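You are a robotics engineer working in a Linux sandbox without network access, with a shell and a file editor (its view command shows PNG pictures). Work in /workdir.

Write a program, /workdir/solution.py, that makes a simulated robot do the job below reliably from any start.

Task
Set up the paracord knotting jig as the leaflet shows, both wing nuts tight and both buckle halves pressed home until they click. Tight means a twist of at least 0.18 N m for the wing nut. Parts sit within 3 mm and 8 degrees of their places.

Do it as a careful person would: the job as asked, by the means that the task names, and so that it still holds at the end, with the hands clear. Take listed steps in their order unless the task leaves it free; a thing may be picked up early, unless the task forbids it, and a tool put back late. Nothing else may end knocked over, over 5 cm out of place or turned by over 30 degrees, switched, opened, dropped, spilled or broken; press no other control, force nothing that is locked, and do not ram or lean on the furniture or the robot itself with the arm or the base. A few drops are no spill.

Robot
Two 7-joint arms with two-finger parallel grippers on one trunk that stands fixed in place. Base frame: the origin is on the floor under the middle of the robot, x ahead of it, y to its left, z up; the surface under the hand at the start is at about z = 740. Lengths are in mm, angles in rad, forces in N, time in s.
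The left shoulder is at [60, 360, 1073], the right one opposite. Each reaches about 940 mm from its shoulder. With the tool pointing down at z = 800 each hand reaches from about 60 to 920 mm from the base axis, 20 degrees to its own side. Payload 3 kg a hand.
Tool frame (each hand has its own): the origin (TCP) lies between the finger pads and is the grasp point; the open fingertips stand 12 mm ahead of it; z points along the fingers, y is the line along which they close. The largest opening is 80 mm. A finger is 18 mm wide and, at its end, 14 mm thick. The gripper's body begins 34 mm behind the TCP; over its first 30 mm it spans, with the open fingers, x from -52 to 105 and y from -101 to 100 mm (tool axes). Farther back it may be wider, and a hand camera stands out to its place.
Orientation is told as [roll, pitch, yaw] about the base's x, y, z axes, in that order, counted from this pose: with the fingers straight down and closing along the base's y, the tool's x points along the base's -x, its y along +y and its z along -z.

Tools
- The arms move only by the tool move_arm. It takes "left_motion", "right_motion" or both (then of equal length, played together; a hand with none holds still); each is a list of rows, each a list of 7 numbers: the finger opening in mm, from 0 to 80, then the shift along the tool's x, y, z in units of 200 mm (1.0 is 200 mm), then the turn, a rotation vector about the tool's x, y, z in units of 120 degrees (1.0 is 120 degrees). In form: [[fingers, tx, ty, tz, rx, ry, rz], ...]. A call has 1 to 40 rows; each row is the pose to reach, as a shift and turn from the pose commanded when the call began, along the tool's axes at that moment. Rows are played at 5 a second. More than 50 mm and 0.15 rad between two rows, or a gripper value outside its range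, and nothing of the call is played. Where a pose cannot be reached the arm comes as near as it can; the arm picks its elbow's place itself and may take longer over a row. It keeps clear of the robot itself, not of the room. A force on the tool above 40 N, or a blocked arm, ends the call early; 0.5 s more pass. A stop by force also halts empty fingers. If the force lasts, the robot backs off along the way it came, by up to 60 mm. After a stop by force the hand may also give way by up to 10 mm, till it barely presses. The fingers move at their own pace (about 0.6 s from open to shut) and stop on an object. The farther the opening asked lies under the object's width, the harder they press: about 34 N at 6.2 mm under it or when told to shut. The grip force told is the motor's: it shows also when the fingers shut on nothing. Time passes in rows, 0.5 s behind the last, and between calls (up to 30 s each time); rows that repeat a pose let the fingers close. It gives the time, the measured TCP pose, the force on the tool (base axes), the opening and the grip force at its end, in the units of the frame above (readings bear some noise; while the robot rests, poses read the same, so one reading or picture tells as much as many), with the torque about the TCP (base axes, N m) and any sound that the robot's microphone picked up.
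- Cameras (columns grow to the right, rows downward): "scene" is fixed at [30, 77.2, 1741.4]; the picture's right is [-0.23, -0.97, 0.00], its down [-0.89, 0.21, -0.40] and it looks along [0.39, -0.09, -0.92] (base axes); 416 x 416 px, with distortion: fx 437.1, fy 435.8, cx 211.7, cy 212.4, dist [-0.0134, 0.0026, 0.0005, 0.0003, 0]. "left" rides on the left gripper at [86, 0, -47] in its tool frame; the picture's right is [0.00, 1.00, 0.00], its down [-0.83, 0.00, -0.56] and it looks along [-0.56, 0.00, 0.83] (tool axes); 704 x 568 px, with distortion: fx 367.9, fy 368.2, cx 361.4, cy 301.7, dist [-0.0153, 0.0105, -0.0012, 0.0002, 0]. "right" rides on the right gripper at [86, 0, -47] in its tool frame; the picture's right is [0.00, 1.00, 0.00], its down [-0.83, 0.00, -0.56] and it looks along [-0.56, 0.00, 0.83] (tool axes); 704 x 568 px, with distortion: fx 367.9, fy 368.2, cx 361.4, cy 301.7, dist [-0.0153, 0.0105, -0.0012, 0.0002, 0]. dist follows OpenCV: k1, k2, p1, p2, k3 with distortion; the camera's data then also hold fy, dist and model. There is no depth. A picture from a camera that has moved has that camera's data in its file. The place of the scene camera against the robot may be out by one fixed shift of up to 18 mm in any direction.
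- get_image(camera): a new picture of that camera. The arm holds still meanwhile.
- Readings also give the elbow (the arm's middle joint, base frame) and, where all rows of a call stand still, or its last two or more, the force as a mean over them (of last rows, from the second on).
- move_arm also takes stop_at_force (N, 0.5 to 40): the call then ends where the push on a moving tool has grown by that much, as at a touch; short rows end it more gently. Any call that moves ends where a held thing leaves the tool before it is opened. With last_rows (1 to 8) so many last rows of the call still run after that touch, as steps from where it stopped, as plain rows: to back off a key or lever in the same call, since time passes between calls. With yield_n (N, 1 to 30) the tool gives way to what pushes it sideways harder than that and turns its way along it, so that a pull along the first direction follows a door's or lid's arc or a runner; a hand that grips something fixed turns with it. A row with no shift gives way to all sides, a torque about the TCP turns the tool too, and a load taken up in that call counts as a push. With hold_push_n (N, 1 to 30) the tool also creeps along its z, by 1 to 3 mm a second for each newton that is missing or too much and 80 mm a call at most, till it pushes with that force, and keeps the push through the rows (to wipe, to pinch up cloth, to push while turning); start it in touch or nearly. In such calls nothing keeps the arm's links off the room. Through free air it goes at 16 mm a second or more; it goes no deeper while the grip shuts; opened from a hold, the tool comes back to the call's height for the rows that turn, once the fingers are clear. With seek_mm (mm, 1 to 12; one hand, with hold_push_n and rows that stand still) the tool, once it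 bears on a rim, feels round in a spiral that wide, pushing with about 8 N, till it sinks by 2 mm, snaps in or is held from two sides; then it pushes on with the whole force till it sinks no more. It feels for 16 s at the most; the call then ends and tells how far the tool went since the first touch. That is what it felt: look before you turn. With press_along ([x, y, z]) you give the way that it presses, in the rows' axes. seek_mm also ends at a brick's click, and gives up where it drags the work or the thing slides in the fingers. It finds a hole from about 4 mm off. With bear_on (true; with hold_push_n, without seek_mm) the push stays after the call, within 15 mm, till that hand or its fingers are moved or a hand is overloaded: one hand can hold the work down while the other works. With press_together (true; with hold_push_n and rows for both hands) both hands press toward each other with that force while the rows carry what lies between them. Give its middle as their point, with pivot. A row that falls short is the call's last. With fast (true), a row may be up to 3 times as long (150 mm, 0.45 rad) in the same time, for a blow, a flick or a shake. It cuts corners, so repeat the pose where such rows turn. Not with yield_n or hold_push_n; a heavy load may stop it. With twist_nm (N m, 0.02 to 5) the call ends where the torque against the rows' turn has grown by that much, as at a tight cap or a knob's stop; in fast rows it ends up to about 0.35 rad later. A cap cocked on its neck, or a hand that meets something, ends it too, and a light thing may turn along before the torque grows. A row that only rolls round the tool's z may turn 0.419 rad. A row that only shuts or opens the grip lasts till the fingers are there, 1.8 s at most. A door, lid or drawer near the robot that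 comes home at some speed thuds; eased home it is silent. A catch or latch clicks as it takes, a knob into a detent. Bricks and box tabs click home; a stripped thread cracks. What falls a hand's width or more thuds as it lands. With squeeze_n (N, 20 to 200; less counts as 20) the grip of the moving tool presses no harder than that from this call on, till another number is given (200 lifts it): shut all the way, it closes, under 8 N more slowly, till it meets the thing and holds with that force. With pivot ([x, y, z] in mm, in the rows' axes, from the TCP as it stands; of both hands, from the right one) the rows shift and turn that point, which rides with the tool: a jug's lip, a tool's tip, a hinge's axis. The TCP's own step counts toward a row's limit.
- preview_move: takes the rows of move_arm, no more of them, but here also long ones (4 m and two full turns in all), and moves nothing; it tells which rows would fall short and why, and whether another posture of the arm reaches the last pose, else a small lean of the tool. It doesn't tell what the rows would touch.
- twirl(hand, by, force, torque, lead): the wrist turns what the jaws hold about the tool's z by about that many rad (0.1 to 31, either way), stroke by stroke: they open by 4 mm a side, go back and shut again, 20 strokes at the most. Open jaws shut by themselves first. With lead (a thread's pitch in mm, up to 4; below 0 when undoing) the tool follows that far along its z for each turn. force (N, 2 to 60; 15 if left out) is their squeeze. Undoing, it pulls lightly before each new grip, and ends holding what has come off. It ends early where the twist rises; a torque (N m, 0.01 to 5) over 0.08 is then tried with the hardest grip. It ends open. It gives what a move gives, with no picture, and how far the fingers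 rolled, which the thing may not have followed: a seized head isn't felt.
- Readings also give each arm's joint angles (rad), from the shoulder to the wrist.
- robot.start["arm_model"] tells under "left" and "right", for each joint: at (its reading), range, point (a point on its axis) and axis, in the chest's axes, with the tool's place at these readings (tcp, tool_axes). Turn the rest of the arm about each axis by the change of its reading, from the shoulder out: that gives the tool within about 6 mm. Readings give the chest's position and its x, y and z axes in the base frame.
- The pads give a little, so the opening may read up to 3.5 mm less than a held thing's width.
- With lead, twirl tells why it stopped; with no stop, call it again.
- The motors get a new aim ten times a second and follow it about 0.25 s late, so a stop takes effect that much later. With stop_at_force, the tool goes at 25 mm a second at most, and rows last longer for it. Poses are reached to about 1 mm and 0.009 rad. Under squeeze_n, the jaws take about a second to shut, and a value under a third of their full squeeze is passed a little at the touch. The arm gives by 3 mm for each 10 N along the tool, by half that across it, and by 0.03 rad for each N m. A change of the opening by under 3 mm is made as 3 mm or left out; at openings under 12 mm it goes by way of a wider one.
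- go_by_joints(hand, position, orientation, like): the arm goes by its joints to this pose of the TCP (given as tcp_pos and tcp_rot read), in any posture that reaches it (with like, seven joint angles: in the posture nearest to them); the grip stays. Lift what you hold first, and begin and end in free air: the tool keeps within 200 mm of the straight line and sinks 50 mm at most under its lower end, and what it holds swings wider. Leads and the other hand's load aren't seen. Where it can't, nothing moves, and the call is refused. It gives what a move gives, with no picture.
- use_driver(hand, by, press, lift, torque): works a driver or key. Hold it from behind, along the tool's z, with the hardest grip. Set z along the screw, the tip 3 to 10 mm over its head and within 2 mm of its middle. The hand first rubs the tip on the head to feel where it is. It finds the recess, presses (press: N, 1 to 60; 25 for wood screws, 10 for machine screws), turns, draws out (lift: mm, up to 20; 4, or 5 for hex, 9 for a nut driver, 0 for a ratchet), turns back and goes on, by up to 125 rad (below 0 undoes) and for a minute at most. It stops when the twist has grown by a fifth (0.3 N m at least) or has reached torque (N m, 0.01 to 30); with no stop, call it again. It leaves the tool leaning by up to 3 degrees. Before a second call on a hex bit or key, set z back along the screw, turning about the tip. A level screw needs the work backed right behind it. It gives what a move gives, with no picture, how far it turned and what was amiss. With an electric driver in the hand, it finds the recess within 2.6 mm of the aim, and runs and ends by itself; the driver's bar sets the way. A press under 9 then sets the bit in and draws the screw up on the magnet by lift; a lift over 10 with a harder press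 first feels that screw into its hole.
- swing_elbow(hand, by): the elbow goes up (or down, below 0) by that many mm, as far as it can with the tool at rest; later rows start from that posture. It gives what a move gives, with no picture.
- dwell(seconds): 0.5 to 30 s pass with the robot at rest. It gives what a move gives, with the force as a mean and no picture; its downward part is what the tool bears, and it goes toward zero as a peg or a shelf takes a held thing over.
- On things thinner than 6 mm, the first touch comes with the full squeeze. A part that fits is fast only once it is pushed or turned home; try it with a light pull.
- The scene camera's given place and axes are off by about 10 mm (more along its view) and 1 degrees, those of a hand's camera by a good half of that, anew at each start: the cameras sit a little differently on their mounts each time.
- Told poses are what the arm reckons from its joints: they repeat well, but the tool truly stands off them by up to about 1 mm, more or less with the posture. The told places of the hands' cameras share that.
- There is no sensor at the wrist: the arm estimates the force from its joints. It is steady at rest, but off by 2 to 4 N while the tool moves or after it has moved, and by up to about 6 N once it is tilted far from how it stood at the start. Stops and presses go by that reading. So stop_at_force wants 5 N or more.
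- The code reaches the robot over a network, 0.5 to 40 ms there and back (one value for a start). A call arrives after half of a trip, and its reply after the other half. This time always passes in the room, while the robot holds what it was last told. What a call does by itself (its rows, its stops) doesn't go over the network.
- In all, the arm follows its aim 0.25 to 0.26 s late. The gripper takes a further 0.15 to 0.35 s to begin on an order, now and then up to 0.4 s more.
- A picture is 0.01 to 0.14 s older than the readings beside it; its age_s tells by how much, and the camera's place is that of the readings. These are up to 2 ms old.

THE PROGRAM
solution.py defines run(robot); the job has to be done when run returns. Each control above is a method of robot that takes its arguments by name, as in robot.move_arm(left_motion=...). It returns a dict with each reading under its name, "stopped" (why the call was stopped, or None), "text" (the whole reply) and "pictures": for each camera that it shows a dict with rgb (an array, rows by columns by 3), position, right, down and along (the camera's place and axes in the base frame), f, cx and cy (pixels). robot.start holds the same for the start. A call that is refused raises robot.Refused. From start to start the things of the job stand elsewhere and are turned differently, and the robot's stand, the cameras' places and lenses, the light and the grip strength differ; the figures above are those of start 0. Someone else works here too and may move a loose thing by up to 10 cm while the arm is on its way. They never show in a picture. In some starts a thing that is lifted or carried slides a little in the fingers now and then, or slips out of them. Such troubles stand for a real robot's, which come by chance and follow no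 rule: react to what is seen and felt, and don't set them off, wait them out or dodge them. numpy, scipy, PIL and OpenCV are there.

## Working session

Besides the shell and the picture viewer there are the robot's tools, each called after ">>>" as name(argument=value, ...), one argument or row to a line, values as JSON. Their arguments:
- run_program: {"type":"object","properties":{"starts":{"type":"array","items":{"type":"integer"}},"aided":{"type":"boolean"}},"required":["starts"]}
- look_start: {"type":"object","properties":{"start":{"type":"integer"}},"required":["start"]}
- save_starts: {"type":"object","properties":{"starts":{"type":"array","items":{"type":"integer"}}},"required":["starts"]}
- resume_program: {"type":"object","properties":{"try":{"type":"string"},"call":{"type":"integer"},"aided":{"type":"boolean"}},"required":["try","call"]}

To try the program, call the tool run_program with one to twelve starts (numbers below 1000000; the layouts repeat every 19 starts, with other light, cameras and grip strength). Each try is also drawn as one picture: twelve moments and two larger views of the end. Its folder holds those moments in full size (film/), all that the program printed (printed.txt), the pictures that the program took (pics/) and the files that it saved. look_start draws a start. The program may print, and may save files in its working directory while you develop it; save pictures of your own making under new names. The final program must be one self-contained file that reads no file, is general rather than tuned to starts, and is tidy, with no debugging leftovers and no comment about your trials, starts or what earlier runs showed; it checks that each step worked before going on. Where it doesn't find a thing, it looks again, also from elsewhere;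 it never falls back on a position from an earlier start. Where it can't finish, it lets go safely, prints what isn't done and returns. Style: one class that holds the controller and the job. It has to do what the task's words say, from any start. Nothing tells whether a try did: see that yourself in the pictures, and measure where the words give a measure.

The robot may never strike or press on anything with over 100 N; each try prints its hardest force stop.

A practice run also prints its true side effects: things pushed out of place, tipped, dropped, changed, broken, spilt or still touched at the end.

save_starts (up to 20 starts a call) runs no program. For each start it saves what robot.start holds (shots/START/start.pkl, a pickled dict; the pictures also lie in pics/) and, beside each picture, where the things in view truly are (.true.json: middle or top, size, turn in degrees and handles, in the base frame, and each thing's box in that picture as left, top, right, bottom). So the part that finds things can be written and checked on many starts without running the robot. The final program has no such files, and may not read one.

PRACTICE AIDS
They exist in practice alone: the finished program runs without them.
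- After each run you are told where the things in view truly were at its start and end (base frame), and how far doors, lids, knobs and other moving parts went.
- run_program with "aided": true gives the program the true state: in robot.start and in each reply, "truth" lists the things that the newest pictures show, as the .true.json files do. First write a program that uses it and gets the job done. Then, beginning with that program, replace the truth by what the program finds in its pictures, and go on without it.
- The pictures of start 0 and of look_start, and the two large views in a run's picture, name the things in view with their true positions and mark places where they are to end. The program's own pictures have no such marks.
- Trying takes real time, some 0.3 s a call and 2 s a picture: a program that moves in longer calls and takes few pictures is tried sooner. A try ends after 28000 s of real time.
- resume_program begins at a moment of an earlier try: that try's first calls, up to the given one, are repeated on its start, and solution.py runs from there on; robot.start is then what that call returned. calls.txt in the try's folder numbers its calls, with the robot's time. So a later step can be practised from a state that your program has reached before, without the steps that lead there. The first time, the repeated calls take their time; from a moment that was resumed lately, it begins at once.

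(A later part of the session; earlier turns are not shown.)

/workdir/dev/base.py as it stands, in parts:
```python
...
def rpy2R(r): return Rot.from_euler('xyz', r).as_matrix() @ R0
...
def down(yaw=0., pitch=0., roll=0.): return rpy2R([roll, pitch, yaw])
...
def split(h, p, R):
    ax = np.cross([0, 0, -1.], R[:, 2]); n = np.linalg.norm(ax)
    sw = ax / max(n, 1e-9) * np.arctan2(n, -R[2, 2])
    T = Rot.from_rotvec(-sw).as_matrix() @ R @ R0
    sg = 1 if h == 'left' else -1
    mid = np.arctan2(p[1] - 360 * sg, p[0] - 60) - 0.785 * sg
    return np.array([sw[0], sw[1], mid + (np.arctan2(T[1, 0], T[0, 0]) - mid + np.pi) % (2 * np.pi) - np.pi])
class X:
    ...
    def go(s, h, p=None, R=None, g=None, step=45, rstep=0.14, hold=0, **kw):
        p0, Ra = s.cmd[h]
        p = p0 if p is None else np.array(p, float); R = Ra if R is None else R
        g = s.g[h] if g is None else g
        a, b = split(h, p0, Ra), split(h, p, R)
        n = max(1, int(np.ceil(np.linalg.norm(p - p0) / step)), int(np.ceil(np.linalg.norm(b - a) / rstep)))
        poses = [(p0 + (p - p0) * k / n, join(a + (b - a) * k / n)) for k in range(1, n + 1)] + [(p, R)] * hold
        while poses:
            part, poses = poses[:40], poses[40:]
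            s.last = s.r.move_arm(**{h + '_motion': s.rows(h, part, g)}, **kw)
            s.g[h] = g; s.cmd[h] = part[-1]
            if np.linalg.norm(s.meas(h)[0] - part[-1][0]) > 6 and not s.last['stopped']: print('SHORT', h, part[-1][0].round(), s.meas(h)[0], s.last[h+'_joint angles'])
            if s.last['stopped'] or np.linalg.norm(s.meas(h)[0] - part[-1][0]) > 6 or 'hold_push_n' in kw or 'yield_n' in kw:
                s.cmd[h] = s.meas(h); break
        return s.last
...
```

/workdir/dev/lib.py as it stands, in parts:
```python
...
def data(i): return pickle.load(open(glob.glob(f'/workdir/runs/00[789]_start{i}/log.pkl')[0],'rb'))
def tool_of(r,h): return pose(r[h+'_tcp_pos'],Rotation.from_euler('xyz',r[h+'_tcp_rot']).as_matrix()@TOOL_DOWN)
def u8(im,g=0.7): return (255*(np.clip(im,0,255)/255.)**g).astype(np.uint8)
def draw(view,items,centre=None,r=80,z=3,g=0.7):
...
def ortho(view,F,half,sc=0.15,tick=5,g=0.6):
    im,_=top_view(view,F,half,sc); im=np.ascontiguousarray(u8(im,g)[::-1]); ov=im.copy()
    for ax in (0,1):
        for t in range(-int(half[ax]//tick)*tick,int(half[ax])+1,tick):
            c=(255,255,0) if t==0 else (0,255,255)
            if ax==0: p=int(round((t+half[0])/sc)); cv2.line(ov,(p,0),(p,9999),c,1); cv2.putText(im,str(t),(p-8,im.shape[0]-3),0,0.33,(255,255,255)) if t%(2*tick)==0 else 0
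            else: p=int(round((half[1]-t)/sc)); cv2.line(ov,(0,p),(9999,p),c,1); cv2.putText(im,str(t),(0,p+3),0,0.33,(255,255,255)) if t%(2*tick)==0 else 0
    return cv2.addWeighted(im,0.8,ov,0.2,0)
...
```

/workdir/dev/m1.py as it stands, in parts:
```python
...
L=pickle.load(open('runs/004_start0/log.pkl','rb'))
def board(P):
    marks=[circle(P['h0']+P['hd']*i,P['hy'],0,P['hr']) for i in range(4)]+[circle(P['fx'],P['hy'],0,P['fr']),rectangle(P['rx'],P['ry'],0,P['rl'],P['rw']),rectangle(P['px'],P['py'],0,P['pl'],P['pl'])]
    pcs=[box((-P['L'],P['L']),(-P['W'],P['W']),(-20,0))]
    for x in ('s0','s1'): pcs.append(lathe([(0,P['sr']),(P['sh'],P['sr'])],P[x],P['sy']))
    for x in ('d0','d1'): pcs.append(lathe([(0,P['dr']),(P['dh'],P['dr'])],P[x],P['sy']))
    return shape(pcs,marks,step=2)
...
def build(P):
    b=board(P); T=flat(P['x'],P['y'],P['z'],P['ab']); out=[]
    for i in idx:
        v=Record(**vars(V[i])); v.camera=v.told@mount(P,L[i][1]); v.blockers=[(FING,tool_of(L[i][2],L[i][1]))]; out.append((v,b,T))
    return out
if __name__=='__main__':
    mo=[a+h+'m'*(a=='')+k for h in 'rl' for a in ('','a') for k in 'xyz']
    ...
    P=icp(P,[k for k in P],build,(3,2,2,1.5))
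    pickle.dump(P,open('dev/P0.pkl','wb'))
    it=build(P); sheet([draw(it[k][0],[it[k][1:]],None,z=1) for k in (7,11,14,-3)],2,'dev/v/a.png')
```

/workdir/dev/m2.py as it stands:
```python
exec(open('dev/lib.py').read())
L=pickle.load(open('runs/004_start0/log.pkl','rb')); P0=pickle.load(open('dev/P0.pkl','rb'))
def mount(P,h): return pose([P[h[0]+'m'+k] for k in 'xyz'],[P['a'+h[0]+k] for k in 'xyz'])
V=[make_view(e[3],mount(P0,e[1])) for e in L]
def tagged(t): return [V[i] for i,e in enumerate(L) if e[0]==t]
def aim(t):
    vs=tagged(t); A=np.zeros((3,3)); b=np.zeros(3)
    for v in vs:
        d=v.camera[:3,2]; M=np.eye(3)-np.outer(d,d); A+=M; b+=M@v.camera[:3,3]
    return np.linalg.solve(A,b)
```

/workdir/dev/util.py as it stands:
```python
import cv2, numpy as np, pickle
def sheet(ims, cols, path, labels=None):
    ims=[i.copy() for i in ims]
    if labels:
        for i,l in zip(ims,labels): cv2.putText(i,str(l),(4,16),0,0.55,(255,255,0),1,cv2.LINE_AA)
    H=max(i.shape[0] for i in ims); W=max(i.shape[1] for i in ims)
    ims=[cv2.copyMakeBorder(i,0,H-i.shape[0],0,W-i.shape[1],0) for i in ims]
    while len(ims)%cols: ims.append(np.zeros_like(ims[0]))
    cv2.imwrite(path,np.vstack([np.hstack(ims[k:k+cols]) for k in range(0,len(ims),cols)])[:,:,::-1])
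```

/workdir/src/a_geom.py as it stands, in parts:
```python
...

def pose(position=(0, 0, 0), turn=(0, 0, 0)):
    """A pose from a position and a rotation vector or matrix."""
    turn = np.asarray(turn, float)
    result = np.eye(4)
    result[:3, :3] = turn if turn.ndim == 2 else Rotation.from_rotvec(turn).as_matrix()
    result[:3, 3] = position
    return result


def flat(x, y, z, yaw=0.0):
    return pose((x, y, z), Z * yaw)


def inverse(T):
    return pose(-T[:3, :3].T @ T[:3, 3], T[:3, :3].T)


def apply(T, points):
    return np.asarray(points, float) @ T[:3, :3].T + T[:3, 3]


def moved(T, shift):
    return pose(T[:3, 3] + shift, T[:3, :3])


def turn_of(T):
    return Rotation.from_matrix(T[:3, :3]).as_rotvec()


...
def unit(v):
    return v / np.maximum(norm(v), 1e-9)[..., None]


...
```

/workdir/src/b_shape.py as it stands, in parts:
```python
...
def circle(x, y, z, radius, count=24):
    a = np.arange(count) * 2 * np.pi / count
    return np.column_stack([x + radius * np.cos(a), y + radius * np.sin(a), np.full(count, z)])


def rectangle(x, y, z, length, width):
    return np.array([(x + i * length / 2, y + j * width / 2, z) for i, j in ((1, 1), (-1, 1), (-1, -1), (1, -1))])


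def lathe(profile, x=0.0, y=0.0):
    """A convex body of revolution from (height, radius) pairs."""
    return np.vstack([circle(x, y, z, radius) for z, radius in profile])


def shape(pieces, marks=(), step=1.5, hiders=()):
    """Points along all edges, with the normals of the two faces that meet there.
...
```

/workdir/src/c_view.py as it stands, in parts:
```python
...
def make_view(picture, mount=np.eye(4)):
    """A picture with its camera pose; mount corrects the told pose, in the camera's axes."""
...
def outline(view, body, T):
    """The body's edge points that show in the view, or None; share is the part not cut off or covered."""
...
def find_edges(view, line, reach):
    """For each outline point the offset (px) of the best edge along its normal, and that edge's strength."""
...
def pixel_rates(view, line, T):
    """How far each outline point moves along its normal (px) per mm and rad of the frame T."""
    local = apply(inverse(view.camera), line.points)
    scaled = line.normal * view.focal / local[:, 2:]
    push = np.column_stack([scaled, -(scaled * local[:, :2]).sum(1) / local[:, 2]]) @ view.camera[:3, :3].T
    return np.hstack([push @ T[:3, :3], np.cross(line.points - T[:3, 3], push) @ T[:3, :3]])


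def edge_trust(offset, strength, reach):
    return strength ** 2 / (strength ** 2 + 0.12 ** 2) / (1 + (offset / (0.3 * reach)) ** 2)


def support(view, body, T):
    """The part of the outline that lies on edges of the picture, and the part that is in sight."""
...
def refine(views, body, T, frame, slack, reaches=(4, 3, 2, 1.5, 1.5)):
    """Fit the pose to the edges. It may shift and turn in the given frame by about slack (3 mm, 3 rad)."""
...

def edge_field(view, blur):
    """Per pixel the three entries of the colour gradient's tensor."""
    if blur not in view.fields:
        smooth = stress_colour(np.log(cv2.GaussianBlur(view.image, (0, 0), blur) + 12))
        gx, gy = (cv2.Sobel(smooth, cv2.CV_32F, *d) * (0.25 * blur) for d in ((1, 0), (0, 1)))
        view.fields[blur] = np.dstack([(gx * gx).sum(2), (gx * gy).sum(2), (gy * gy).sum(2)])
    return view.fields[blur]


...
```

```bash
cd /workdir && cat > dev/m4.py <<'E'
exec(open('dev/m1.py').read().split("if __name__")[0])
P=pickle.load(open('dev/P0.pkl','rb'))
S=pickle.load(open('shots/0/start.pkl','rb')); AM=S['arm_model']
P.update(L=200,W=55,h0=-160,hd=55,hy=38,fx=60,rx=-60,ry=14.1,rl=260.2,px=150,py=0,pl=57.2,s0=-175,d0=-145,s1=73,d1=43,sy=-22,y=-25.3)
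def axes_now(h,q):
    m=AM[h]; T=pose((0.1,0,1072.9)); out=[]
    for a,p,w,qq in zip(m['at'],m['point'],m['axis'],q):
        out.append((apply(T,p),T[:3,:3]@w)); T=T@pose(p)@pose(turn=unit(np.array(w))*(qq-a))@pose(-np.array(p))
    return out,T@pose(m['tcp'],np.array(m['tool_axes']).T)
b=board(P); B=flat(P['x'],P['y'],P['z'],P['ab'])
print(L[0][3]['position'],L[0][3]['right'])
for h in ('right','left'):
    rows=[]
    for (v,_,_),i in zip(build(P),idx):
        if L[i][1]!=h: continue
        T=refine([v],b,B,B,[3,3,3,.02,.02,.02],(3,2,2,1.5,1.5))
        l=outline(v,b,T); o,s=find_edges(v,l,1.5); w=l.weight*edge_trust(o,s,1.5)
        R=pixel_rates(v,l,B); H=R.T*w@R; D=inverse(B)@T; d=np.r_[D[:3,3],turn_of(D)]
        def twist(p,w,t): # board-frame twist of the board equal to camera moving by (t, w about p)
            return -np.r_[B[:3,:3].T@(t+np.cross(w,B[:3,3]-p)),B[:3,:3].T@w]
        C=v.camera; ax,tool=axes_now(h,L[i][2][h+'_joint angles'])
        J=[np.eye(6)[k] for k in (0,1,2,5)]+[twist(C[:3,3],0*X,C[:3,k]) for k in range(3)]+[twist(C[:3,3],C[:3,k],0*X) for k in range(3)]+[twist(p,w,0*X) for p,w in ax]
        rows.append((i,H,d,np.array(J).T,np.sqrt(np.average(o**2,weights=w)),v,T))
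        #print(i,(tool[:3,3]-tool_of(L[i][2],h)[:3,3]).round(1),d[:3],d[3:]*1000,rows[-1][4].round(2))
    for js in (1e-6,.002):
        sig=np.r_[3,3,1,.02,5,5,5,.02,.02,.02,[js]*7]; A=np.diag(1/sig**2); g=np.zeros(17); Ws=[]
        for i,H,d,J,_,v,T in rows:
            W=np.linalg.inv(np.linalg.inv(H)*4+np.diag(np.array([.1]*3+[.0003]*3)**2)); Ws.append(W); A+=J.T@W@J; g+=J.T@W@d
        x=np.linalg.solve(A,g); res=[d-J@x for i,H,d,J,*_ in rows]
        print(h,js,'chi',sum(r@W@r for r,W in zip(res,Ws)).round(0),len(rows)*6,'board',x[:3],'mount',x[4:7],x[7:10]*1e3,'joints',x[10:]*1e3)
        print('   rms',np.std(res,axis=0)*[1,1,1,1e3,1e3,1e3], 'edge rms',np.mean([r[4] for r in rows]).round(2))
E
python dev/m4.py | cut -c1-1500 | tail -n +2
```

```text
[467.9  -0.3 926.8] [ 0.93  0.36 -0.  ]
right 1e-06 chi 361.0 102 board [-0.43 -1.29  0.97] mount [-0.63 -0.29 -0.25] [-0.81  3.63 -4.41] joints [-0. -0.  0.  0.  0. -0. -0.]
   rms [0.5  0.91 0.94 7.45 2.85 2.43] edge rms 0.23
right 0.002 chi 125.0 102 board [-0.62 -2.33 -0.8 ] mount [-0.5  -0.71  0.44] [-0.91  2.87 -5.52] joints [-0.52 -0.51  1.56  2.48  4.01 -1.17 -0.04]
   rms [0.26 0.69 0.81 7.35 2.45 2.09] edge rms 0.23
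left 1e-06 chi 123.0 84 board [-0.77  1.07 -1.02] mount [-0.43  1.03  1.27] [ 3.13  3.27 -2.14] joints [ 0.  0.  0. -0.  0. -0. -0.]
   rms [0.39 0.52 0.52 4.13 3.61 3.  ] edge rms 0.23
left 0.002 chi 100.0 84 board [-0.02  0.97 -0.69] mount [-0.5   1.27  1.21] [ 3.23  2.97 -0.31] joints [ 0.18  0.18  0.63 -0.93  1.21  0.81  0.06]
   rms [0.31 0.48 0.55 3.91 3.8  3.11] edge rms 0.23
```

```bash
cd /workdir && python -c "
exec(open('dev/m2.py').read())
ims=[]
for i,y in ((15,46),(12,26),(14,0)):
    T=tool_of(L[i][2],'right'); print(L[i][2]['right_gripper_width'])
    ims.append(draw(V[i],[],apply(T,(4,y,-2)),r=80,z=3.6,g=0.45))
for i,y in ((15,46),(12,26),(14,0)):
    T=tool_of(L[i][2],'right')
    ims.append(ortho(V[i],T@pose((9,y,0),np.column_stack([-Y,-Z,X])),(26,26),0.09,g=0.45))
sheet(ims,3,'dev/v/a.png')
"
```

```text
80.0
40.0
0.0
```

View /workdir/dev/v/a.png

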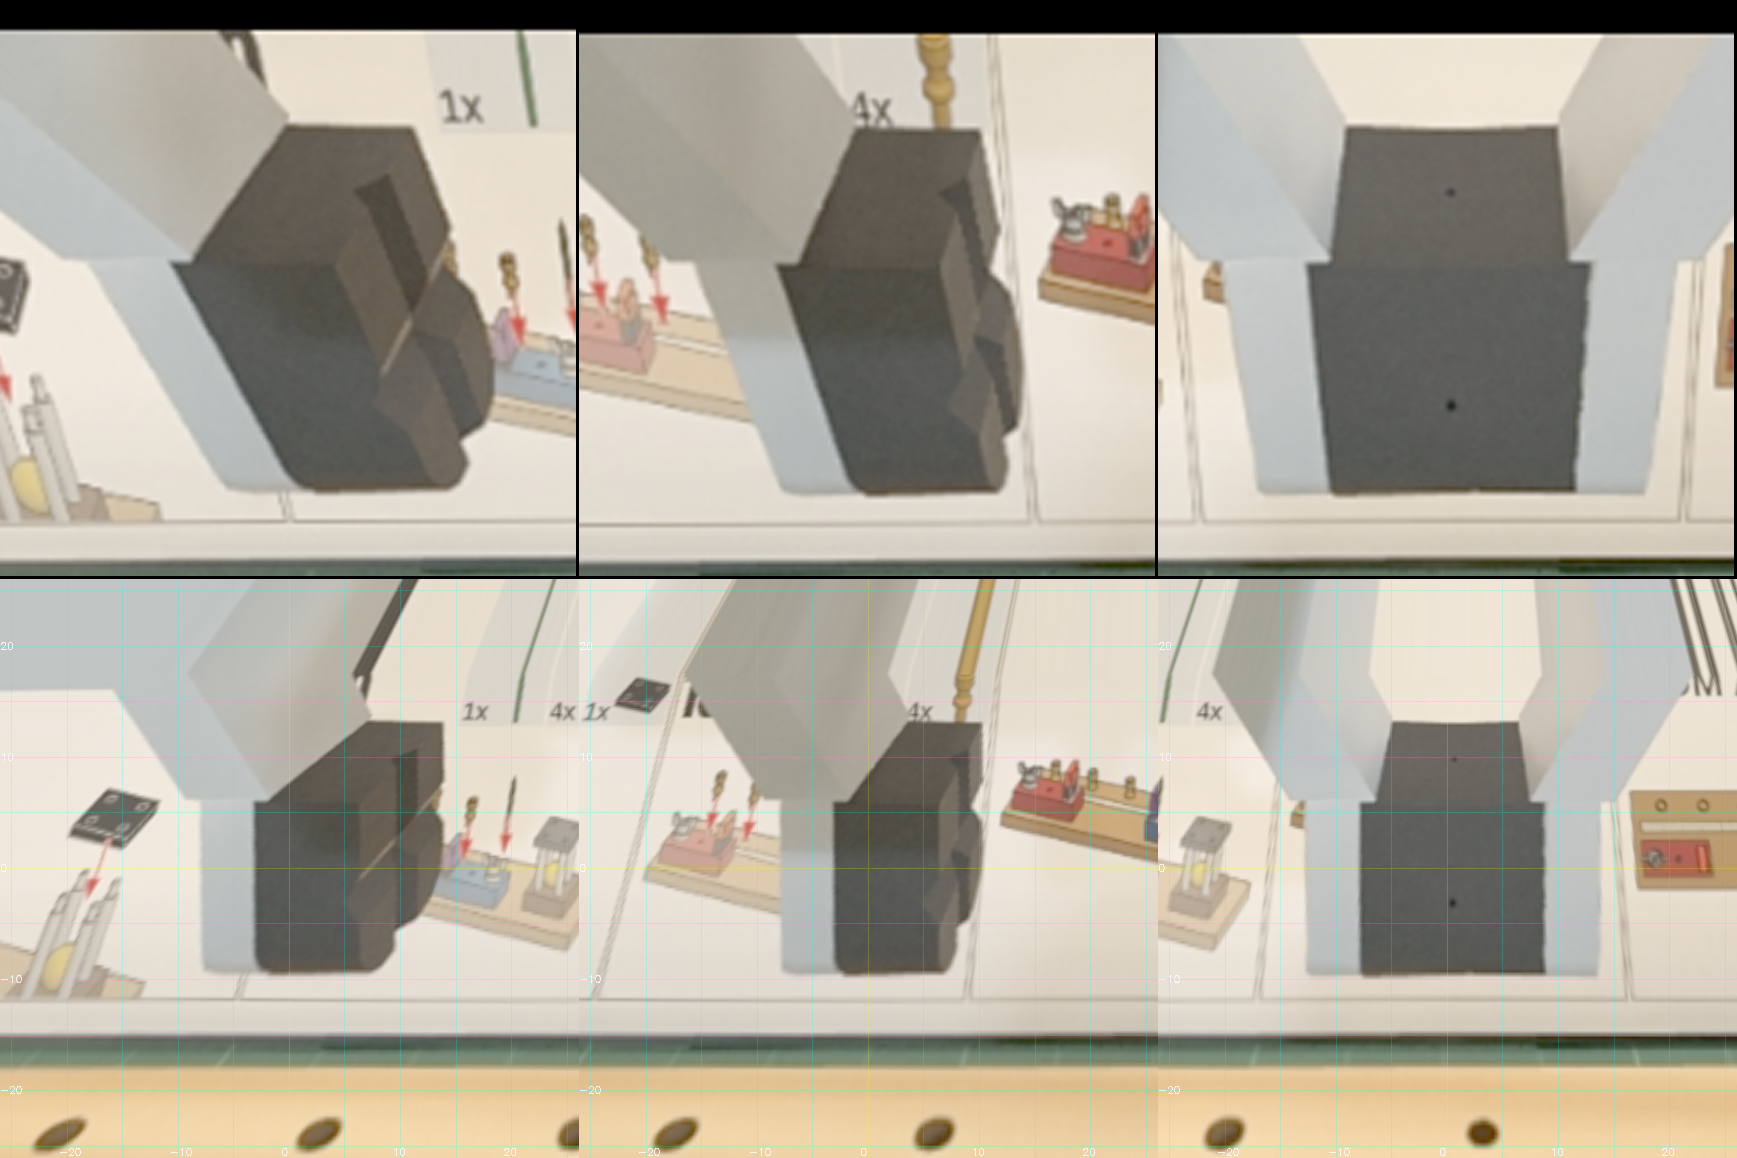

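```bash
cd /workdir
python - <<'E'
import re
s=open('/workdir/src/c_view.py').read()
s=s.replace('''def edge_field(view, blur):''','''def firmness(view, body, T):
    """How firmly the edges in the view hold the pose: the inverse of its covariance, in its own axes."""
    line = outline(view, body, T)
    if line is None:
        return np.zeros((6, 6))
    rates = pixel_rates(view, line, T)
    return rates.T * (line.weight * edge_trust(*find_edges(view, line, 1.5), 1.5)) @ rates


def edge_field(view, blur):''')
open('/workdir/src/c_view.py','w').write(s)
E
cat > src/d_parts.py <<'E'
# ---------------------------------------------------------------- the jig (origins on the parts' undersides, z up)

def both(half):
    return -half, half


STUDS = {"red": -175.0, "blue": 73.0}
STUD_Y, STUD_HEIGHT = -22.0, 44.0
PEG_HOLES, FID_HOLE, HOLE_Y = (-160.0, -105.0, -50.0, 5.0), 60.0, 38.0
POCKET_X, BOARD_HEIGHT = 150.0, 20.0
ROD_PLACES = [(i * 14.5, j * 14.5) for i in (1, -1) for j in (1, -1)]

BOARD = shape(
    [box(both(200), both(55), (-BOARD_HEIGHT, 0))]
    + [lathe([(0, 2.9), (43, 2.9)], x, STUD_Y) for x in STUDS.values()]
    + [lathe([(0, 2.9), (11, 2.9)], x, STUD_Y) for x in (STUDS["red"] + 30, STUDS["blue"] - 30)],
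    [circle(x, HOLE_Y, 0, 4.2) for x in PEG_HOLES]
    + [circle(FID_HOLE, HOLE_Y, 0, 3.4), rectangle(-60, 14.1, 0, 260.2, 12.2), rectangle(POCKET_X, 0, 0, 57.2, 57.2)],
    step=2.5)
E
cat > dev/c1.py <<'E'
exec(open('dev/lib.py').read())
def pads(w,P):
    pcs=[];hid=[]
    for s in (1,-1):
        prof=[(P['x0'],P['z0']),(P['x1'],P['z0']),(P['x1'],P['z1']),(P['x1']-2,P['z1']+2.6),(P['x0']+2,P['z1']+2.6),(P['x0'],P['z1'])]
        pcs+=[np.array([(x,s*(w/2+y),z) for x,z in prof for y in ys]) for ys in ((P['y0'],P['y1']),(P['y1'],P['y2']))]
        pcs.append(np.vstack([box((P['x0'],P['x2']),(s*(w/2+P['y3']),s*(w/2+P['y4'])),(P['z0']-0.01,)),box((-10.5,10.5),(s*(w/2+P['y5']),s*(w/2+P['y6'])),(-20,))]))
    return shape(pcs,[],1)
FP=dict(x0=-9,x1=9,x2=9,z0=-6,z1=9.4,y0=0,y1=8.3,y2=13.2,y3=7.2,y4=15,y5=13,y6=24)
def blocker(w): return shape([np.vstack([box((-10,10),(s*(w/2-1),s*(w/2+15)),(13,-6)),box((-12,12),(s*(w/2-1),s*(w/2+32)),(-40,))]) for s in (1,-1)],step=9)
def twist(T,frame):
    D=inverse(T)@frame; R=D[:3,:3]; M=np.zeros((6,6)); M[:3,:3]=M[3:,3:]=R; M[:3,3:]=np.cross(D[:3,3],R.T).T; return M
def calib(shots,B,fing=None):
    M=np.eye(4); st=np.zeros(10); B0=B; sig=np.r_[5,5,5,.015,.015,.015,9,9,3,.1]
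    fits=[None]*len(shots)
    for rnd,reaches in enumerate([(12,9,6,4,3,2),(4,3,2,1.5),(2,1.5,1.5)]):
        A=np.diag(1/sig**2); g=-A@st
        for k,v in enumerate(shots):
            v.camera=v.told@M; 
            T=refine([v],BOARD,B,B,[5,5,5,.02,.02,.02],reaches); H=firmness(v,BOARD,T)/4
            W=np.linalg.solve(np.eye(6)+H@np.diag(np.array([.3]*3+[.001]*3)**2),H)
            D=inverse(B)@T; d=np.r_[D[:3,3],turn_of(D)]; J=np.hstack([-twist(B,v.camera),np.eye(6)[:,[0,1,2,5]]])
            A+=J.T@W@J; g+=J.T@W@d; fits[k]=(T,support(v,BOARD,T),d)
        st=st+np.linalg.solve(A,g); M=pose(st[:3],st[3:6]); B=B0@flat(*st[6:])
    for v in shots: v.camera=v.told@M
    return M,B,fits,st
if __name__=='__main__':
    out={}
    for i in range(19):
        D=data(i); t=[t for e in D for t in e[4]['things'] if 'board' in t['name']][0] if isinstance(D[0][4],dict) else [t for e in D for t in e[4] if 'board' in t['name']][0]
        for h in ('left','right'):
            B=flat(*t['centre'][:2],760,np.radians(t['yaw'])); shots=[]
            for tag,hh,r,p,_ in D:
                if hh==h and tag=='cal':
                    v=make_view(p); v.tool=tool_of(r,h); v.w=r[h+'_gripper_width']; v.blockers=[(blocker(v.w),v.tool)]; shots.append(v)
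            M,B1,fits,st=calib(shots,B); out[i,h]=(M,B1)
            print(i,h,'mount',st[:3],st[3:6]*1e3,'board',st[6:9],'sup',np.array([f[1][0] for f in fits]),'res',np.abs([f[2][:3] for f in fits]).max(0))
    pickle.dump(out,open('dev/cal19.pkl','wb'))
E
time python dev/c1.py
```

```text
0 left mount [2.9  7.1  4.66] [ 0.74 -3.68  5.22] board [-1.89  3.68  1.95] sup [0.71 0.41 0.59 0.87 0.87] res [1.56 2.02 2.52]
0 right mount [-2.06  5.07 -2.65] [15.73  6.6   4.52] board [1.28 3.41 2.67] sup [0.8  0.66 0.6  0.86 0.9 ] res [2.58 2.23 5.35]
1 left mount [ 3.32  1.36 -5.23] [ 5.56 15.22 10.51] board [-0.17  0.99 -0.54] sup [0.76 0.83 0.81 0.85 0.86] res [0.28 0.15 0.32]
1 right mount [-4.62 -1.61  5.09] [1.47 1.37 7.33] board [-0.15 -0.44  0.84] sup [0.79 0.82 0.84 0.84 0.87] res [0.26 0.34 0.79]
2 left mount [-0.91  0.27  2.06] [0.54 8.36 4.23] board [ 0.9   0.85 -0.32] sup [0.76 0.82 0.8  0.84 0.85] res [0.21 0.1  0.23]
2 right mount [ 1.06 15.15 -3.67] [-0.56 -3.46 10.9 ] board [-5.16  7.06 12.66] sup [0.4  0.29 0.45 0.87 0.9 ] res [1.91 2.36 2.2 ]
3 left mount [ 1.05 -5.63 -4.1 ] [7.23 3.71 5.66] board [ 5.66 -2.37 -5.37] sup [0.12 0.12 0.33 0.85 0.85] res [2.58 0.26 1.3 ]
3 right mount [  0.49   1.54 -11.17] [20.27  0.18 14.48] board [4.41 0.82 1.24] sup [0.82 0.87 0.51 0.88 0.91] res [2.63 2.16 5.82]
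4 left mount [-7.27 -2.09  9.08] [ 0.56 -7.9  -2.06] board [ 0.91 -0.84  0.54] sup [0.75 0.82 0.81 0.87 0.86] res [0.41 1.49 0.72]
4 right mount [ 0.97  4.45 -5.69] [7.43 0.89 9.1 ] board [0.87 2.04 0.92] sup [0.82 0.87 0.66 0.88 0.91] res [1.59 0.92 4.99]
5 left mount [-4.93 -2.26  3.81] [ 4.99  2.57 -1.43] board [ 0.39 -0.58 -0.51] sup [0.8  0.87 0.87 0.9  0.9 ] res [0.15 0.08 0.25]
5 right mount [-1.15 13.91 -0.83] [ 9.49 -2.5   5.48] board [-6.68  7.37 11.86] sup [0.4  0.38 0.43 0.87 0.9 ] res [1.39 1.27 2.25]
6 left mount [-1.37 -4.64  5.96] [ 6.14 -4.67 -6.39] board [ 0.73 -0.66  0.41] sup [0.71 0.79 0.77 0.83 0.83] res [0.57 0.19 0.34]
6 right mount [ 2.33 -0.59  0.4 ] [  2.45 -10.45 -13.05] board [-2.94  2.61  0.33] sup [0.73 0.44 0.77 0.79 0.8 ] res [0.97 1.09 3.59]
7 left mount [3.29 5.63 4.33] [ 0.65 11.87 -7.45] board [-3.14  1.87  1.64] sup [0.74 0.35 0.82 0.86 0.87] res [1.53 1.38 1.93]
7 right mount [  2.39  10.16 -12.25] [ 4.4  -3.95 -2.35] board [1.12 3.78 1.89] sup [0.82 0.66 0.65 0.87 0.9 ] res [2.03 1.53 6.2 ]
8 left mount [ 1.45 -0.97  1.99] [4.58 6.78 5.4 ] board [ 0.52 -0.19  0.19] sup [0.74 0.8  0.78 0.82 0.83] res [0.56 0.12 0.38]
8 right mount [ -1.14   5.93 -13.41] [-2.37  2.52  0.4 ] board [0.86 1.39 1.87] sup [0.81 0.87 0.32 0.87 0.9 ] res [0.38 0.8  1.44]
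9 left mount [-1.8  -1.98  7.28] [ 4.12 -5.2   1.18] board [ 0.29  0.95 -0.3 ] sup [0.79 0.85 0.87 0.91 0.89] res [0.23 0.06 0.14]
9 right mount [-4.35  2.58  0.46] [-2.33  7.7  -5.81] board [-0.31 -0.64  0.56] sup [0.83 0.88 0.89 0.89 0.9 ] res [0.17 0.52 0.76]
10 left mount [ 1.51 -0.6  -3.02] [-9.46  5.71  5.07] board [ 0.83  0.54 -0.41] sup [0.79 0.84 0.83 0.88 0.88] res [0.28 0.11 0.59]
10 right mount [-3.5   1.87 -0.85] [10.03 -0.27 -3.69] board [-0.8   1.53  2.23] sup [0.74 0.44 0.76 0.77 0.81] res [0.89 1.08 1.26]
11 left mount [ 2.6  -2.87 -6.34] [-0.13 -3.32 -1.94] board [-0.49 -0.63  0.11] sup [0.72 0.77 0.76 0.8  0.81] res [0.22 0.17 0.29]
11 right mount [ 0.37  7.37 10.21] [12.43 -4.42 13.3 ] board [-0.55  3.68  1.95] sup [0.83 0.65 0.7  0.87 0.9 ] res [2.01 1.   3.77]
12 left mount [-3.16 -2.72  0.44] [-42.48  26.05  -9.38] board [0.28 7.55 6.26] sup [0.36 0.38 0.35 0.32 0.24] res [1.17 1.67 4.11]
12 right mount [12.43 -3.75 -3.88] [-40.59 -57.91  10.25] board [-2.89  1.26  7.55] sup [0.33 0.36 0.31 0.14 0.42] res [1.44 1.02 1.87]
13 left mount [-2.81 -4.01 -8.26] [ 0.31 -3.22  2.48] board [ 0.61  1.19 -0.43] sup [0.75 0.83 0.83 0.86 0.85] res [0.24 0.09 0.29]
13 right mount [ 3.27  3.88 10.55] [0.38 1.4  8.54] board [-1.19 -0.75  0.01] sup [0.79 0.84 0.84 0.83 0.86] res [0.18 0.51 0.68]
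14 left mount [  0.39  17.45 -17.33] [ 51.16 -11.45   2.43] board [-0.02  2.   11.08] sup [0.21 0.26 0.29 0.51 0.53] res [1.93 1.45 4.13]
14 right mount [-0.5  -1.04 -3.25] [ 4.95 -4.92 -7.36] board [ 0.88 -1.22 -0.04] sup [0.77 0.83 0.83 0.85 0.85] res [0.15 0.26 0.21]
15 left mount [ 0.76 -6.53  2.55] [  8.7   -0.34 -15.02] board [ 0.52  1.19 -0.41] sup [0.79 0.83 0.81 0.86 0.88] res [0.11 0.12 0.43]
15 right mount [-3.73  3.2   9.52] [-2.09  6.97 -2.33] board [ 0.64 -1.02 -0.55] sup [0.8  0.87 0.87 0.89 0.89] res [0.42 1.15 0.52]
16 left mount [ 1.   -1.27 -3.66] [-6.49 -0.08 -8.6 ] board [-1.82  0.5  -0.84] sup [0.77 0.82 0.83 0.88 0.86] res [0.42 0.1  0.23]
16 right mount [  3.62  -5.77 -13.21] [ 3.4  -4.36 -4.92] board [ 0.47  0.42 -0.88] sup [0.79 0.84 0.84 0.78 0.81] res [0.26 0.57 0.6 ]
17 left mount [ 0.76  6.98 -3.48] [ 1.55 -8.39 -7.1 ] board [ 1.05 -0.19  7.27] sup [0.13 0.22 0.27 0.88 0.88] res [0.58 1.   1.88]
17 right mount [-7.1  -2.9   1.18] [ 1.16 -6.22 -0.27] board [-0.67 -1.26 -0.46] sup [0.79 0.88 0.87 0.87 0.91] res [1.28 0.95 0.48]
18 left mount [-2.23 -2.41 -4.28] [ 4.26 12.13  6.33] board [-0.59  1.63 -0.56] sup [0.79 0.85 0.85 0.89 0.89] res [0.28 0.26 0.31]
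18 right mount [-1.45  2.19 -9.94] [ 6.25 13.52 -9.4 ] board [ 1.84 -0.11  1.5 ] sup [0.83 0.89 0.47 0.89 0.92] res [2.05 1.45 4.49]
real	0m38.259s
user	0m37.766s
sys	0m0.600s
```

```bash
cd /workdir && cat > dev/c2.py <<'E'
exec(open('dev/c1.py').read().split("if __name__")[0])
C=pickle.load(open('dev/cal19.pkl','rb'))
good=[(1,'left'),(1,'right'),(2,'left'),(5,'left'),(6,'left'),(8,'left'),(9,'left'),(9,'right'),(10,'left'),(11,'left'),(13,'left'),(13,'right'),(14,'right'),(15,'left'),(16,'left'),(16,'right'),(18,'left')]
sets=[]
for i,h in good:
    vs=[]
    for tag,hh,r,p,_ in data(i):
        if hh==h and tag=='cal':
            v=make_view(p,C[i,h][0]); v.tool=tool_of(r,h); v.w=round(r[h+'_gripper_width']); vs.append(v)
    sets.append([vs[k] for k in (1,2,3,4)])
P=dict(FP); off=[np.eye(4) for s in sets]
for rnd in range(3):
    bs={w:pads(w,P) for w in (0,80)}
    for k,vs in enumerate(sets):
        # joint shift of the tool over the set
        st=np.zeros(6); st[:3]=off[k][:3,3]; sl=np.array([1,1,1,1e-4,1e-4,1e-4])
        for reach in ((6,4,3,2) if rnd==0 else (2,1.5)):
            A=np.diag(1/sl**2); g=-A@st
            for v in vs:
                T=v.tool@pose(st[:3]); l=outline(v,bs[v.w],T); o,s=find_edges(v,l,reach); R=pixel_rates(v,l,T); t=l.weight*edge_trust(o,s,reach*1.5); A+=R.T*t@R; g+=R.T@(t*o)
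            st+=np.linalg.solve(A,g)
        off[k]=pose(st[:3])
    O=np.array([o[:3,3] for o in off]); print('mean',O.mean(0),'sd',O.std(0))
    m=O.mean(0)*[1,0,1]; off=[moved(o,-m) for o in off]
    for k in ('x0','x1','x2'): P[k]+=m[0]
    for k in ('z0','z1'): P[k]+=m[2]
    def build(P):
        bs={w:pads(w,P) for w in (0,80)}
        return [(v,bs[v.w],v.tool@o) for vs,o in zip(sets[:9],off) for v in vs]
    P=icp(P,list(P),build,(3,2,1.5),prior={k:2 for k in P})
it=build(P); pickle.dump(P,open('dev/FP.pkl','wb'))
sheet([draw(v,[(b,T)],apply(T,(4,v.w/2+6*(v.w>0),-2)),r=75,z=3,g=0.5) for v,b,T in [it[k] for k in (0,1,2,3,6,7)]],3,'dev/v/a.png')
E
time python dev/c2.py
```

```text
mean [ 0.34 -0.13 -0.29] sd [0.32 0.46 0.21]
rms 0.554 trust 0.16 x0=-8.14±0.06 x1=9.37±0.03 x2=9.38±0.07 z0=-6.32±0.02 z1=8.49±0.03 y0=-0.56±0.02 y1=8.41±0.02 y2=13.30±0.02 y3=7.26±0.02 y4=14.76±0.07 y5=13.72±0.10 y6=23.83±0.08
mean [-0.   -0.12 -0.  ] sd [0.36 0.48 0.25]
rms 0.499 trust 0.19 x0=-7.77±0.05 x1=9.41±0.03 x2=9.48±0.06 z0=-6.39±0.02 z1=8.30±0.03 y0=-0.82±0.02 y1=8.42±0.02 y2=13.29±0.02 y3=7.21±0.02 y4=14.68±0.05 y5=14.22±0.08 y6=23.22±0.06
mean [ 0.01 -0.11  0.  ] sd [0.4  0.5  0.29]
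rms 0.505 trust 0.19 x0=-7.60±0.05 x1=9.43±0.03 x2=9.63±0.06 z0=-6.40±0.02 z1=8.24±0.03 y0=-0.89±0.02 y1=8.41±0.02 y2=13.29±0.02 y3=7.21±0.02 y4=14.63±0.05 y5=14.40±0.08 y6=22.88±0.06
real	0m12.619s
user	0m12.229s
sys	0m0.503s
```

View /workdir/dev/v/a.png

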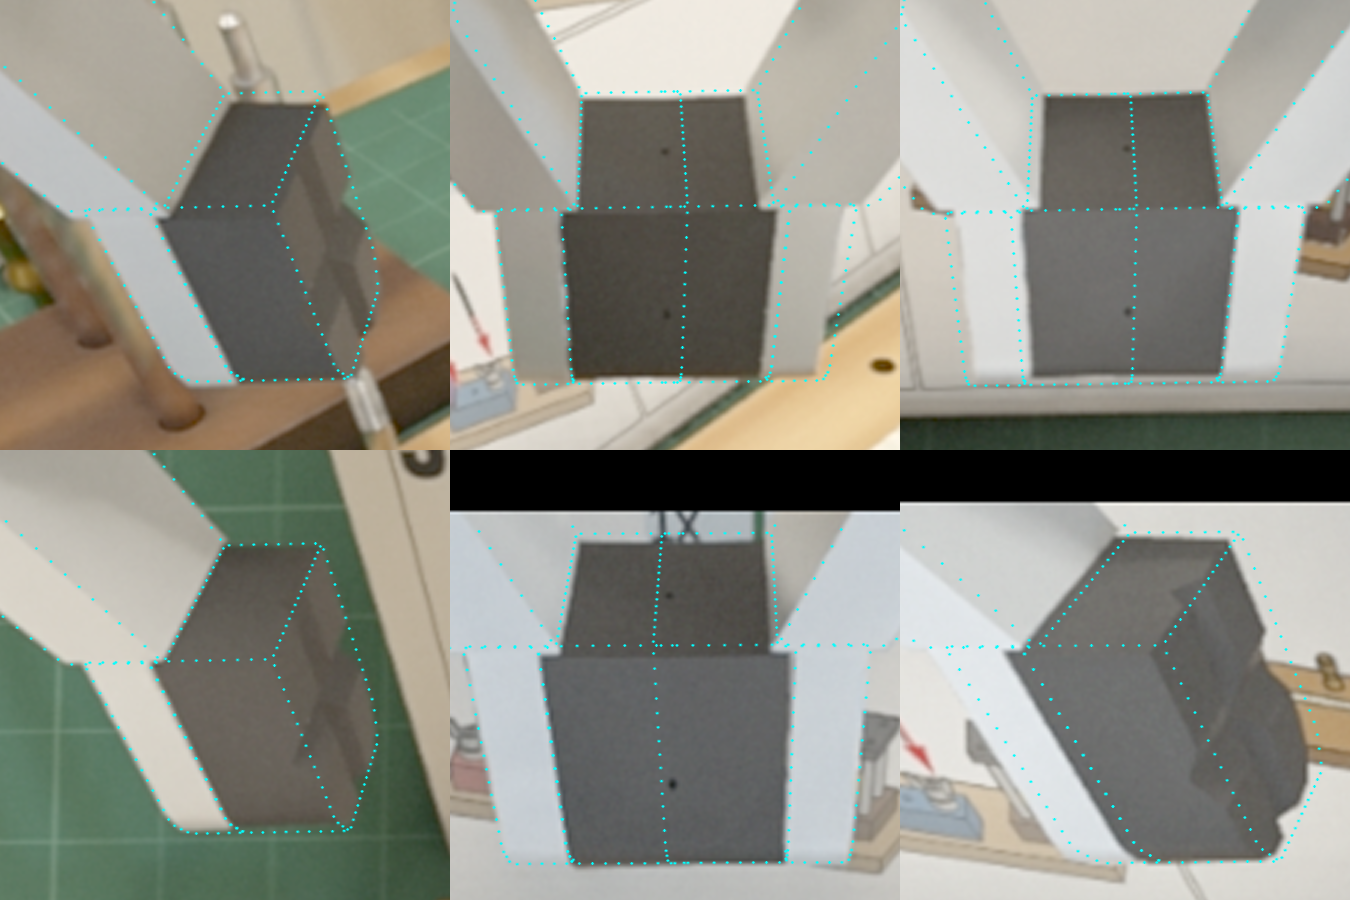

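```bash
cd /workdir && python -c "
exec(open('dev/lib.py').read())
for i in (1,2,9):
  for h in ('left','right'):
    N=[inverse(tool_of(r,h))@make_view(p).told for tag,hh,r,p,_ in data(i) if hh==h]
    print(i,h,N[0][:3,3],(turn_of(N[0])*1000).round(0),'spread',np.ptp([n[:3,3] for n in N],axis=0),np.ptp([turn_of(inverse(N[0])@n)*1000 for n in N],axis=0),[r[h+'_gripper_width'] for tag,hh,r,p,_ in data(i) if hh==h and tag=='cal'])
ims=[]
for i,h in ((1,'left'),(1,'right'),(9,'left')):
    P=[p for tag,hh,r,p,_ in data(i) if hh==h and tag=='cal']
    ims+=[cv2.resize(u8(np.asarray(P[k]['rgb'],float),.5)[::-1,::-1][:150,270:420],None,fx=3,fy=3) for k in (2,3)]
sheet(ims,2,'dev/v/a.png')
"
```

```text
1 left [ 84.87  -0.7  -47.18] [-467. -467. 1518.] spread [0.86 0.97 0.66] [2.14 1.49 1.82] [79.9, 79.9, 0.0, 0.0, 79.9]
1 right [ 86.23   0.26 -47.13] [-464. -466. 1520.] spread [0.53 1.5  0.93] [4.84 2.19 1.87] [79.9, 79.9, 0.0, 0.0, 79.5]
2 left [ 85.08  -1.43 -46.6 ] [-467. -469. 1519.] spread [1.79 0.97 0.83] [1.52 2.11 1.94] [80.1, 80.1, 0.0, 0.0, 79.8]
2 right [ 86.51   0.99 -46.66] [-467. -467. 1520.] spread [1.15 1.63 0.61] [1.22 1.62 1.47] [80.1, 80.1, 0.0, 0.0, 80.1]
9 left [ 84.89  -0.62 -46.86] [-468. -469. 1519.] spread [1.11 1.17 0.42] [1.57 1.59 1.91] [79.9, 79.9, 0.0, 0.0, 79.9]
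9 right [ 86.46  -0.06 -46.92] [-468. -467. 1519.] spread [0.46 1.45 0.7 ] [1.95 1.46 1.89] [79.9, 79.9, 0.0, 0.0, 79.5]
```

```bash
cd /workdir && cat > dev/e5.py <<'E'
def run(robot):
    x=X(robot); h='right'
    def rel(r,p):
        R=rpy2R(r[h+'_tcp_rot']); return (R.T@(np.array(p['position'])-r[h+'_tcp_pos'])).round(2)
    for p,R in (((500,-80,900),down(0)),((450,-150,880),down(.8)),((560,-100,880),down(-.8,.5)),((400,-300,900),down(0,.5)),((400,-300,860),down(0,.5)),((410,-300,860),down(0,.5))):
        a=x.go(h,p,R); r1=robot.get_image(camera=h); p1=r1['pictures'][h]
        b=robot.dwell(seconds=0.5); p2=robot.get_image(camera=h)['pictures'][h]; c=robot.dwell(seconds=2); p3=robot.get_image(camera=h)['pictures'][h]
        print(p,[(r['time_s'],r[h+'_tcp_pos']) for r in (a,b,c)],r1.get('time_s'),p1['age_s'])
        print('   ',rel(a,p1),rel(b,p2),rel(c,p3),'|',p1['position'],p2['position'],p3['position'])
E
cat dev/base.py dev/e5.py > solution.py
```

```text
(no output)
```

>>> run_program(
  starts=[1],
)

```text
start 1: the program ran to its end; ended at 32 s after 36 calls; force stops 0; side effects: none; picture: runs/010_start1/film.png
truly, at the start (base frame, mm): jig board middle [522.0, 135.0, 772.0], turned -91.0 degrees; red end block middle [338.0, 253.0, 763.0], turned -109.0 degrees; nylon collar middle [701.0, 462.0, 744.0], turned 14.0 degrees; blue end block middle [335.0, 53.0, 764.0], turned 113.0 degrees; nylon collar middle [557.0, -99.0, 744.0], turned 39.0 degrees; rod block middle [362.0, 154.0, 758.0], turned -167.0 degrees; knotting rod middle [532.0, 434.0, 792.0], turned -90.0 degrees; cord peg middle [288.0, 395.0, 760.0], turned -73.0 degrees; knotting rod middle [532.0, 386.0, 792.0], turned -90.0 degrees; cord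 peg middle [429.0, 482.0, 760.0], turned 172.0 degrees; knotting rod middle [482.0, 434.0, 792.0], turned -90.0 degrees; cord peg middle [482.0, 483.0, 760.0], turned 24.0 degrees; knotting rod middle [482.0, 386.0, 792.0], turned -90.0 degrees; cord peg middle [430.0, 205.0, 760.0], turned -177.0 degrees; core ball middle [410.0, -61.0, 754.0], turned 58.0 degrees; rod spacer middle [414.0, 38.0, 745.0], turned -103.0 degrees
truly, at the end (base frame, mm): jig board middle [522.0, 135.0, 772.0], turned -91.0 degrees; red end block middle [338.0, 253.0, 763.0], turned -109.0 degrees; nylon collar middle [701.0, 462.0, 744.0], turned 14.0 degrees; blue end block middle [335.0, 53.0, 764.0], turned 113.0 degrees; nylon collar middle [557.0, -99.0, 744.0], turned 39.0 degrees; rod block middle [362.0, 154.0, 758.0], turned -167.0 degrees; knotting rod middle [532.0, 434.0, 792.0], turned -90.0 degrees; cord peg middle [288.0, 395.0, 760.0], turned -73.0 degrees; knotting rod middle [532.0, 386.0, 792.0], turned -90.0 degrees; cord peg middle [429.0, 482.0, 760.0], turned 172.0 degrees; knotting rod middle [482.0, 434.0, 792.0], turned -90.0 degrees; cord peg middle [482.0, 483.0, 760.0], turned 24.0 degrees; knotting rod middle [482.0, 386.0, 792.0], turned -90.0 degrees; cord peg middle [430.0, 205.0, 760.0], turned -177.0 degrees; core ball middle [410.0, -61.0, 754.0], turned 58.0 degrees; rod spacer middle [414.0, 38.0, 745.0], turned -103.0 degrees
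(500, -80, 900) [(1.4, [499.6, -80.2, 899.4]), (2.5, [500.0, -80.1, 899.5]), (5.0, [500.1, -80.1, 899.6])] None 0.091
    [ 86.51   0.13 -47.15] [ 86.8   0.2 -47.2] [ 86.9   0.2 -47.1] | [412.9 -79.9 946.2] [413.2 -79.9 946.7] [413.2 -79.9 946.7]
(450, -150, 880) [(6.8, [450.4, -149.8, 880.2]), (7.9, [450.0, -150.0, 879.8]), (10.5, [450.0, -150.1, 879.8])] None 0.087
    [ 86.44   0.75 -47.24] [ 86.34   0.62 -47.  ] [ 86.24   0.77 -47.27] | [ 389.8 -211.7  927.1] [ 389.5 -211.6  926.8] [ 389.4 -211.6  926.9]
(560, -100, 880) [(13.5, [559.8, -100.6, 879.5]), (14.6, [559.8, -100.6, 879.7]), (17.2, [559.8, -100.6, 879.7])] None 0.083
    [ 86.43  -0.74 -46.38] [ 86.33  -0.25 -46.68] [ 86.28  -0.25 -46.59] | [522.4 -62.3 961.7] [522.4 -62.4 962. ] [522.4 -62.4 961.9]
(400, -300, 900) [(19.2, [399.7, -300.1, 899.6]), (20.2, [399.8, -300.1, 899.7]), (22.8, [399.8, -300.1, 899.7])] None 0.079
    [ 86.3    0.15 -46.65] [ 86.5    0.51 -46.93] [ 86.5    0.51 -46.93] | [ 346.  -300.2  981.7] [ 346.3 -299.7  982.3] [ 346.3 -299.7  982.3]
(400, -300, 860) [(23.6, [400.3, -300.0, 860.3]), (24.7, [400.0, -300.2, 860.1]), (27.3, [400.0, -300.2, 860.1])] None 0.075
    [ 86.47   0.31 -46.94] [ 86.42   0.41 -47.2 ] [ 86.42   0.41 -47.2 ] | [ 347.  -299.8  943. ] [ 346.7 -299.9  942.9] [ 346.7 -299.9  942.9]
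(410, -300, 860) [(28.1, [410.1, -300.1, 859.6]), (29.2, [410.0, -300.1, 859.6]), (31.7, [410.0, -300.1, 859.6])] None 0.093
    [ 86.45   0.11 -46.49] [ 86.45   0.   -46.61] [ 86.36   0.   -46.66] | [ 356.6 -300.1  941.9] [ 356.4 -300.1  941.9] [ 356.5 -300.1  941.9]
```

```bash
cd /workdir && python -c "
exec(open('dev/lib.py').read())
for i in (1,9):
  for h in ('left','right'):
    print(i,h)
    for tag,hh,r,p,_ in data(i):
        if hh==h:
            T=tool_of(r,h); v=make_view(p); print('  ',tag[:3],T[:3,3].round(),r[h+'_tcp_rot'][1:],v.told[:3,3]-apply(T,(86,0,-47)))
for h in ('left','right'):
    out=[]
    for i in range(19):
        S=pickle.load(open(f'shots/{i}/start.pkl','rb')); T=tool_of(S,h); v=make_view(S['pictures'][h]); out.append(np.r_[v.told[:3,3]-apply(T,(86,0,-47)),1000*turn_of(inverse(T)@v.told)])
    print(h,np.mean(out,0),np.std(out,0))
"
```

```text
1 left
   ove [ 450.  215. 1080.] [0.422, 0.0] [ 1.1 -0.7 -0.3]
   cal [484. 205. 895.] [0.0, -0.002] [ 0.8  -0.87 -0.1 ]
   cal [496. 178. 895.] [0.002, 0.803] [ 0.9  -0.43 -0.27]
   cal [496. 232. 895.] [0.0, -0.799] [ 0.81 -0.8  -0.2 ]
   cal [560.  85. 894.] [0.55, 0.002] [ 1.05 -0.81 -0.52]
   cal [560. 265. 894.] [0.548, 0.004] [ 1.12 -0.3  -0.42]
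   sur [352. 135. 959.] [0.415, 0.005] [ 0.95 -0.6   0.02]
   sur [353. 436. 960.] [0.421, -0.002] [ 0.98 -0.61 -0.04]
   sur [572. 456. 960.] [0.421, -0.002] [ 0.78 -0.81 -0.24]
1 right
   ove [ 449. -165. 1080.] [0.41, 0.002] [-0.16  0.26  0.22]
   cal [485.  64. 895.] [0.0, 0.0] [-0.7   0.11  0.2 ]
   cal [496.  37. 895.] [-0.002, 0.798] [-0.79  0.54  0.27]
   cal [496.  92. 895.] [0.004, -0.803] [-0.67 -0.1  -0.04]
   cal [554. 177. 894.] [0.508, -0.063] [-0.69  0.18 -0.09]
   cal [560.   4. 896.] [0.548, -0.005] [-0.48  0.61 -0.02]
   sur [352.  85. 961.] [0.419, -0.003] [-0.66  0.23 -0.42]
   sur [ 351. -165.  962.] [0.417, 0.0] [-0.71  0.14 -0.3 ]
   sur [ 572. -184.  962.] [0.419, 0.0] [-0.76  0.71 -0.22]
9 left
   ove [ 450.  215. 1080.] [0.42, 0.002] [ 0.96 -0.62 -0.58]
   cal [472.  94. 895.] [0.0, 0.0] [ 1.   -0.49  0.  ]
   cal [484.  68. 895.] [-0.002, 0.803] [ 0.93 -0.5  -0.03]
   cal [484. 121. 894.] [0.004, -0.801] [ 0.82 -0.62 -0.04]
   cal [548. -26. 895.] [0.551, 0.002] [ 0.97 -0.81 -0.27]
   cal [548. 154. 894.] [0.55, -0.004] [ 0.95 -0.49 -0.62]
   sur [339.  25. 960.] [0.419, -0.004] [ 1.34 -0.74 -0.42]
   sur [340. 324. 960.] [0.424, -0.005] [ 0.85 -0.62 -0.42]
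   sur [560. 345. 960.] [0.426, -0.005] [ 1.19 -0.69 -0.44]
9 right
   ove [ 450. -165. 1080.] [0.415, -0.002] [-0.45 -0.05  0.12]
   cal [472. -45. 895.] [0.0, 0.002] [-0.8   0.37  0.1 ]
   cal [484. -72. 895.] [0.002, 0.801] [-0.88  0.35  0.13]
   cal [484. -18. 895.] [0.0, -0.801] [-0.94  0.15 -0.2 ]
   cal [548.  75. 895.] [0.55, -0.001] [-0.75  0.26 -0.22]
   cal [ 548. -106.  895.] [0.55, 0.002] [-0.65  0.6  -0.22]
   sur [340. -26. 960.] [0.417, 0.0] [-0.81  0.54 -0.1 ]
   sur [ 339. -275.  960.] [0.419, 0.0] [-0.76  0.13 -0.22]
   sur [ 561. -296.  960.] [0.421, 0.0] [-0.92  0.2  -0.04]
left [   0.27   -0.41   -0.47 -467.78 -467.78 1519.92] [0.89 0.6  0.28 1.1  1.24 0.99]
right [  -0.24    0.29   -0.05 -467.67 -467.64 1519.78] [0.9  0.82 0.15 1.25 1.3  0.82]
```

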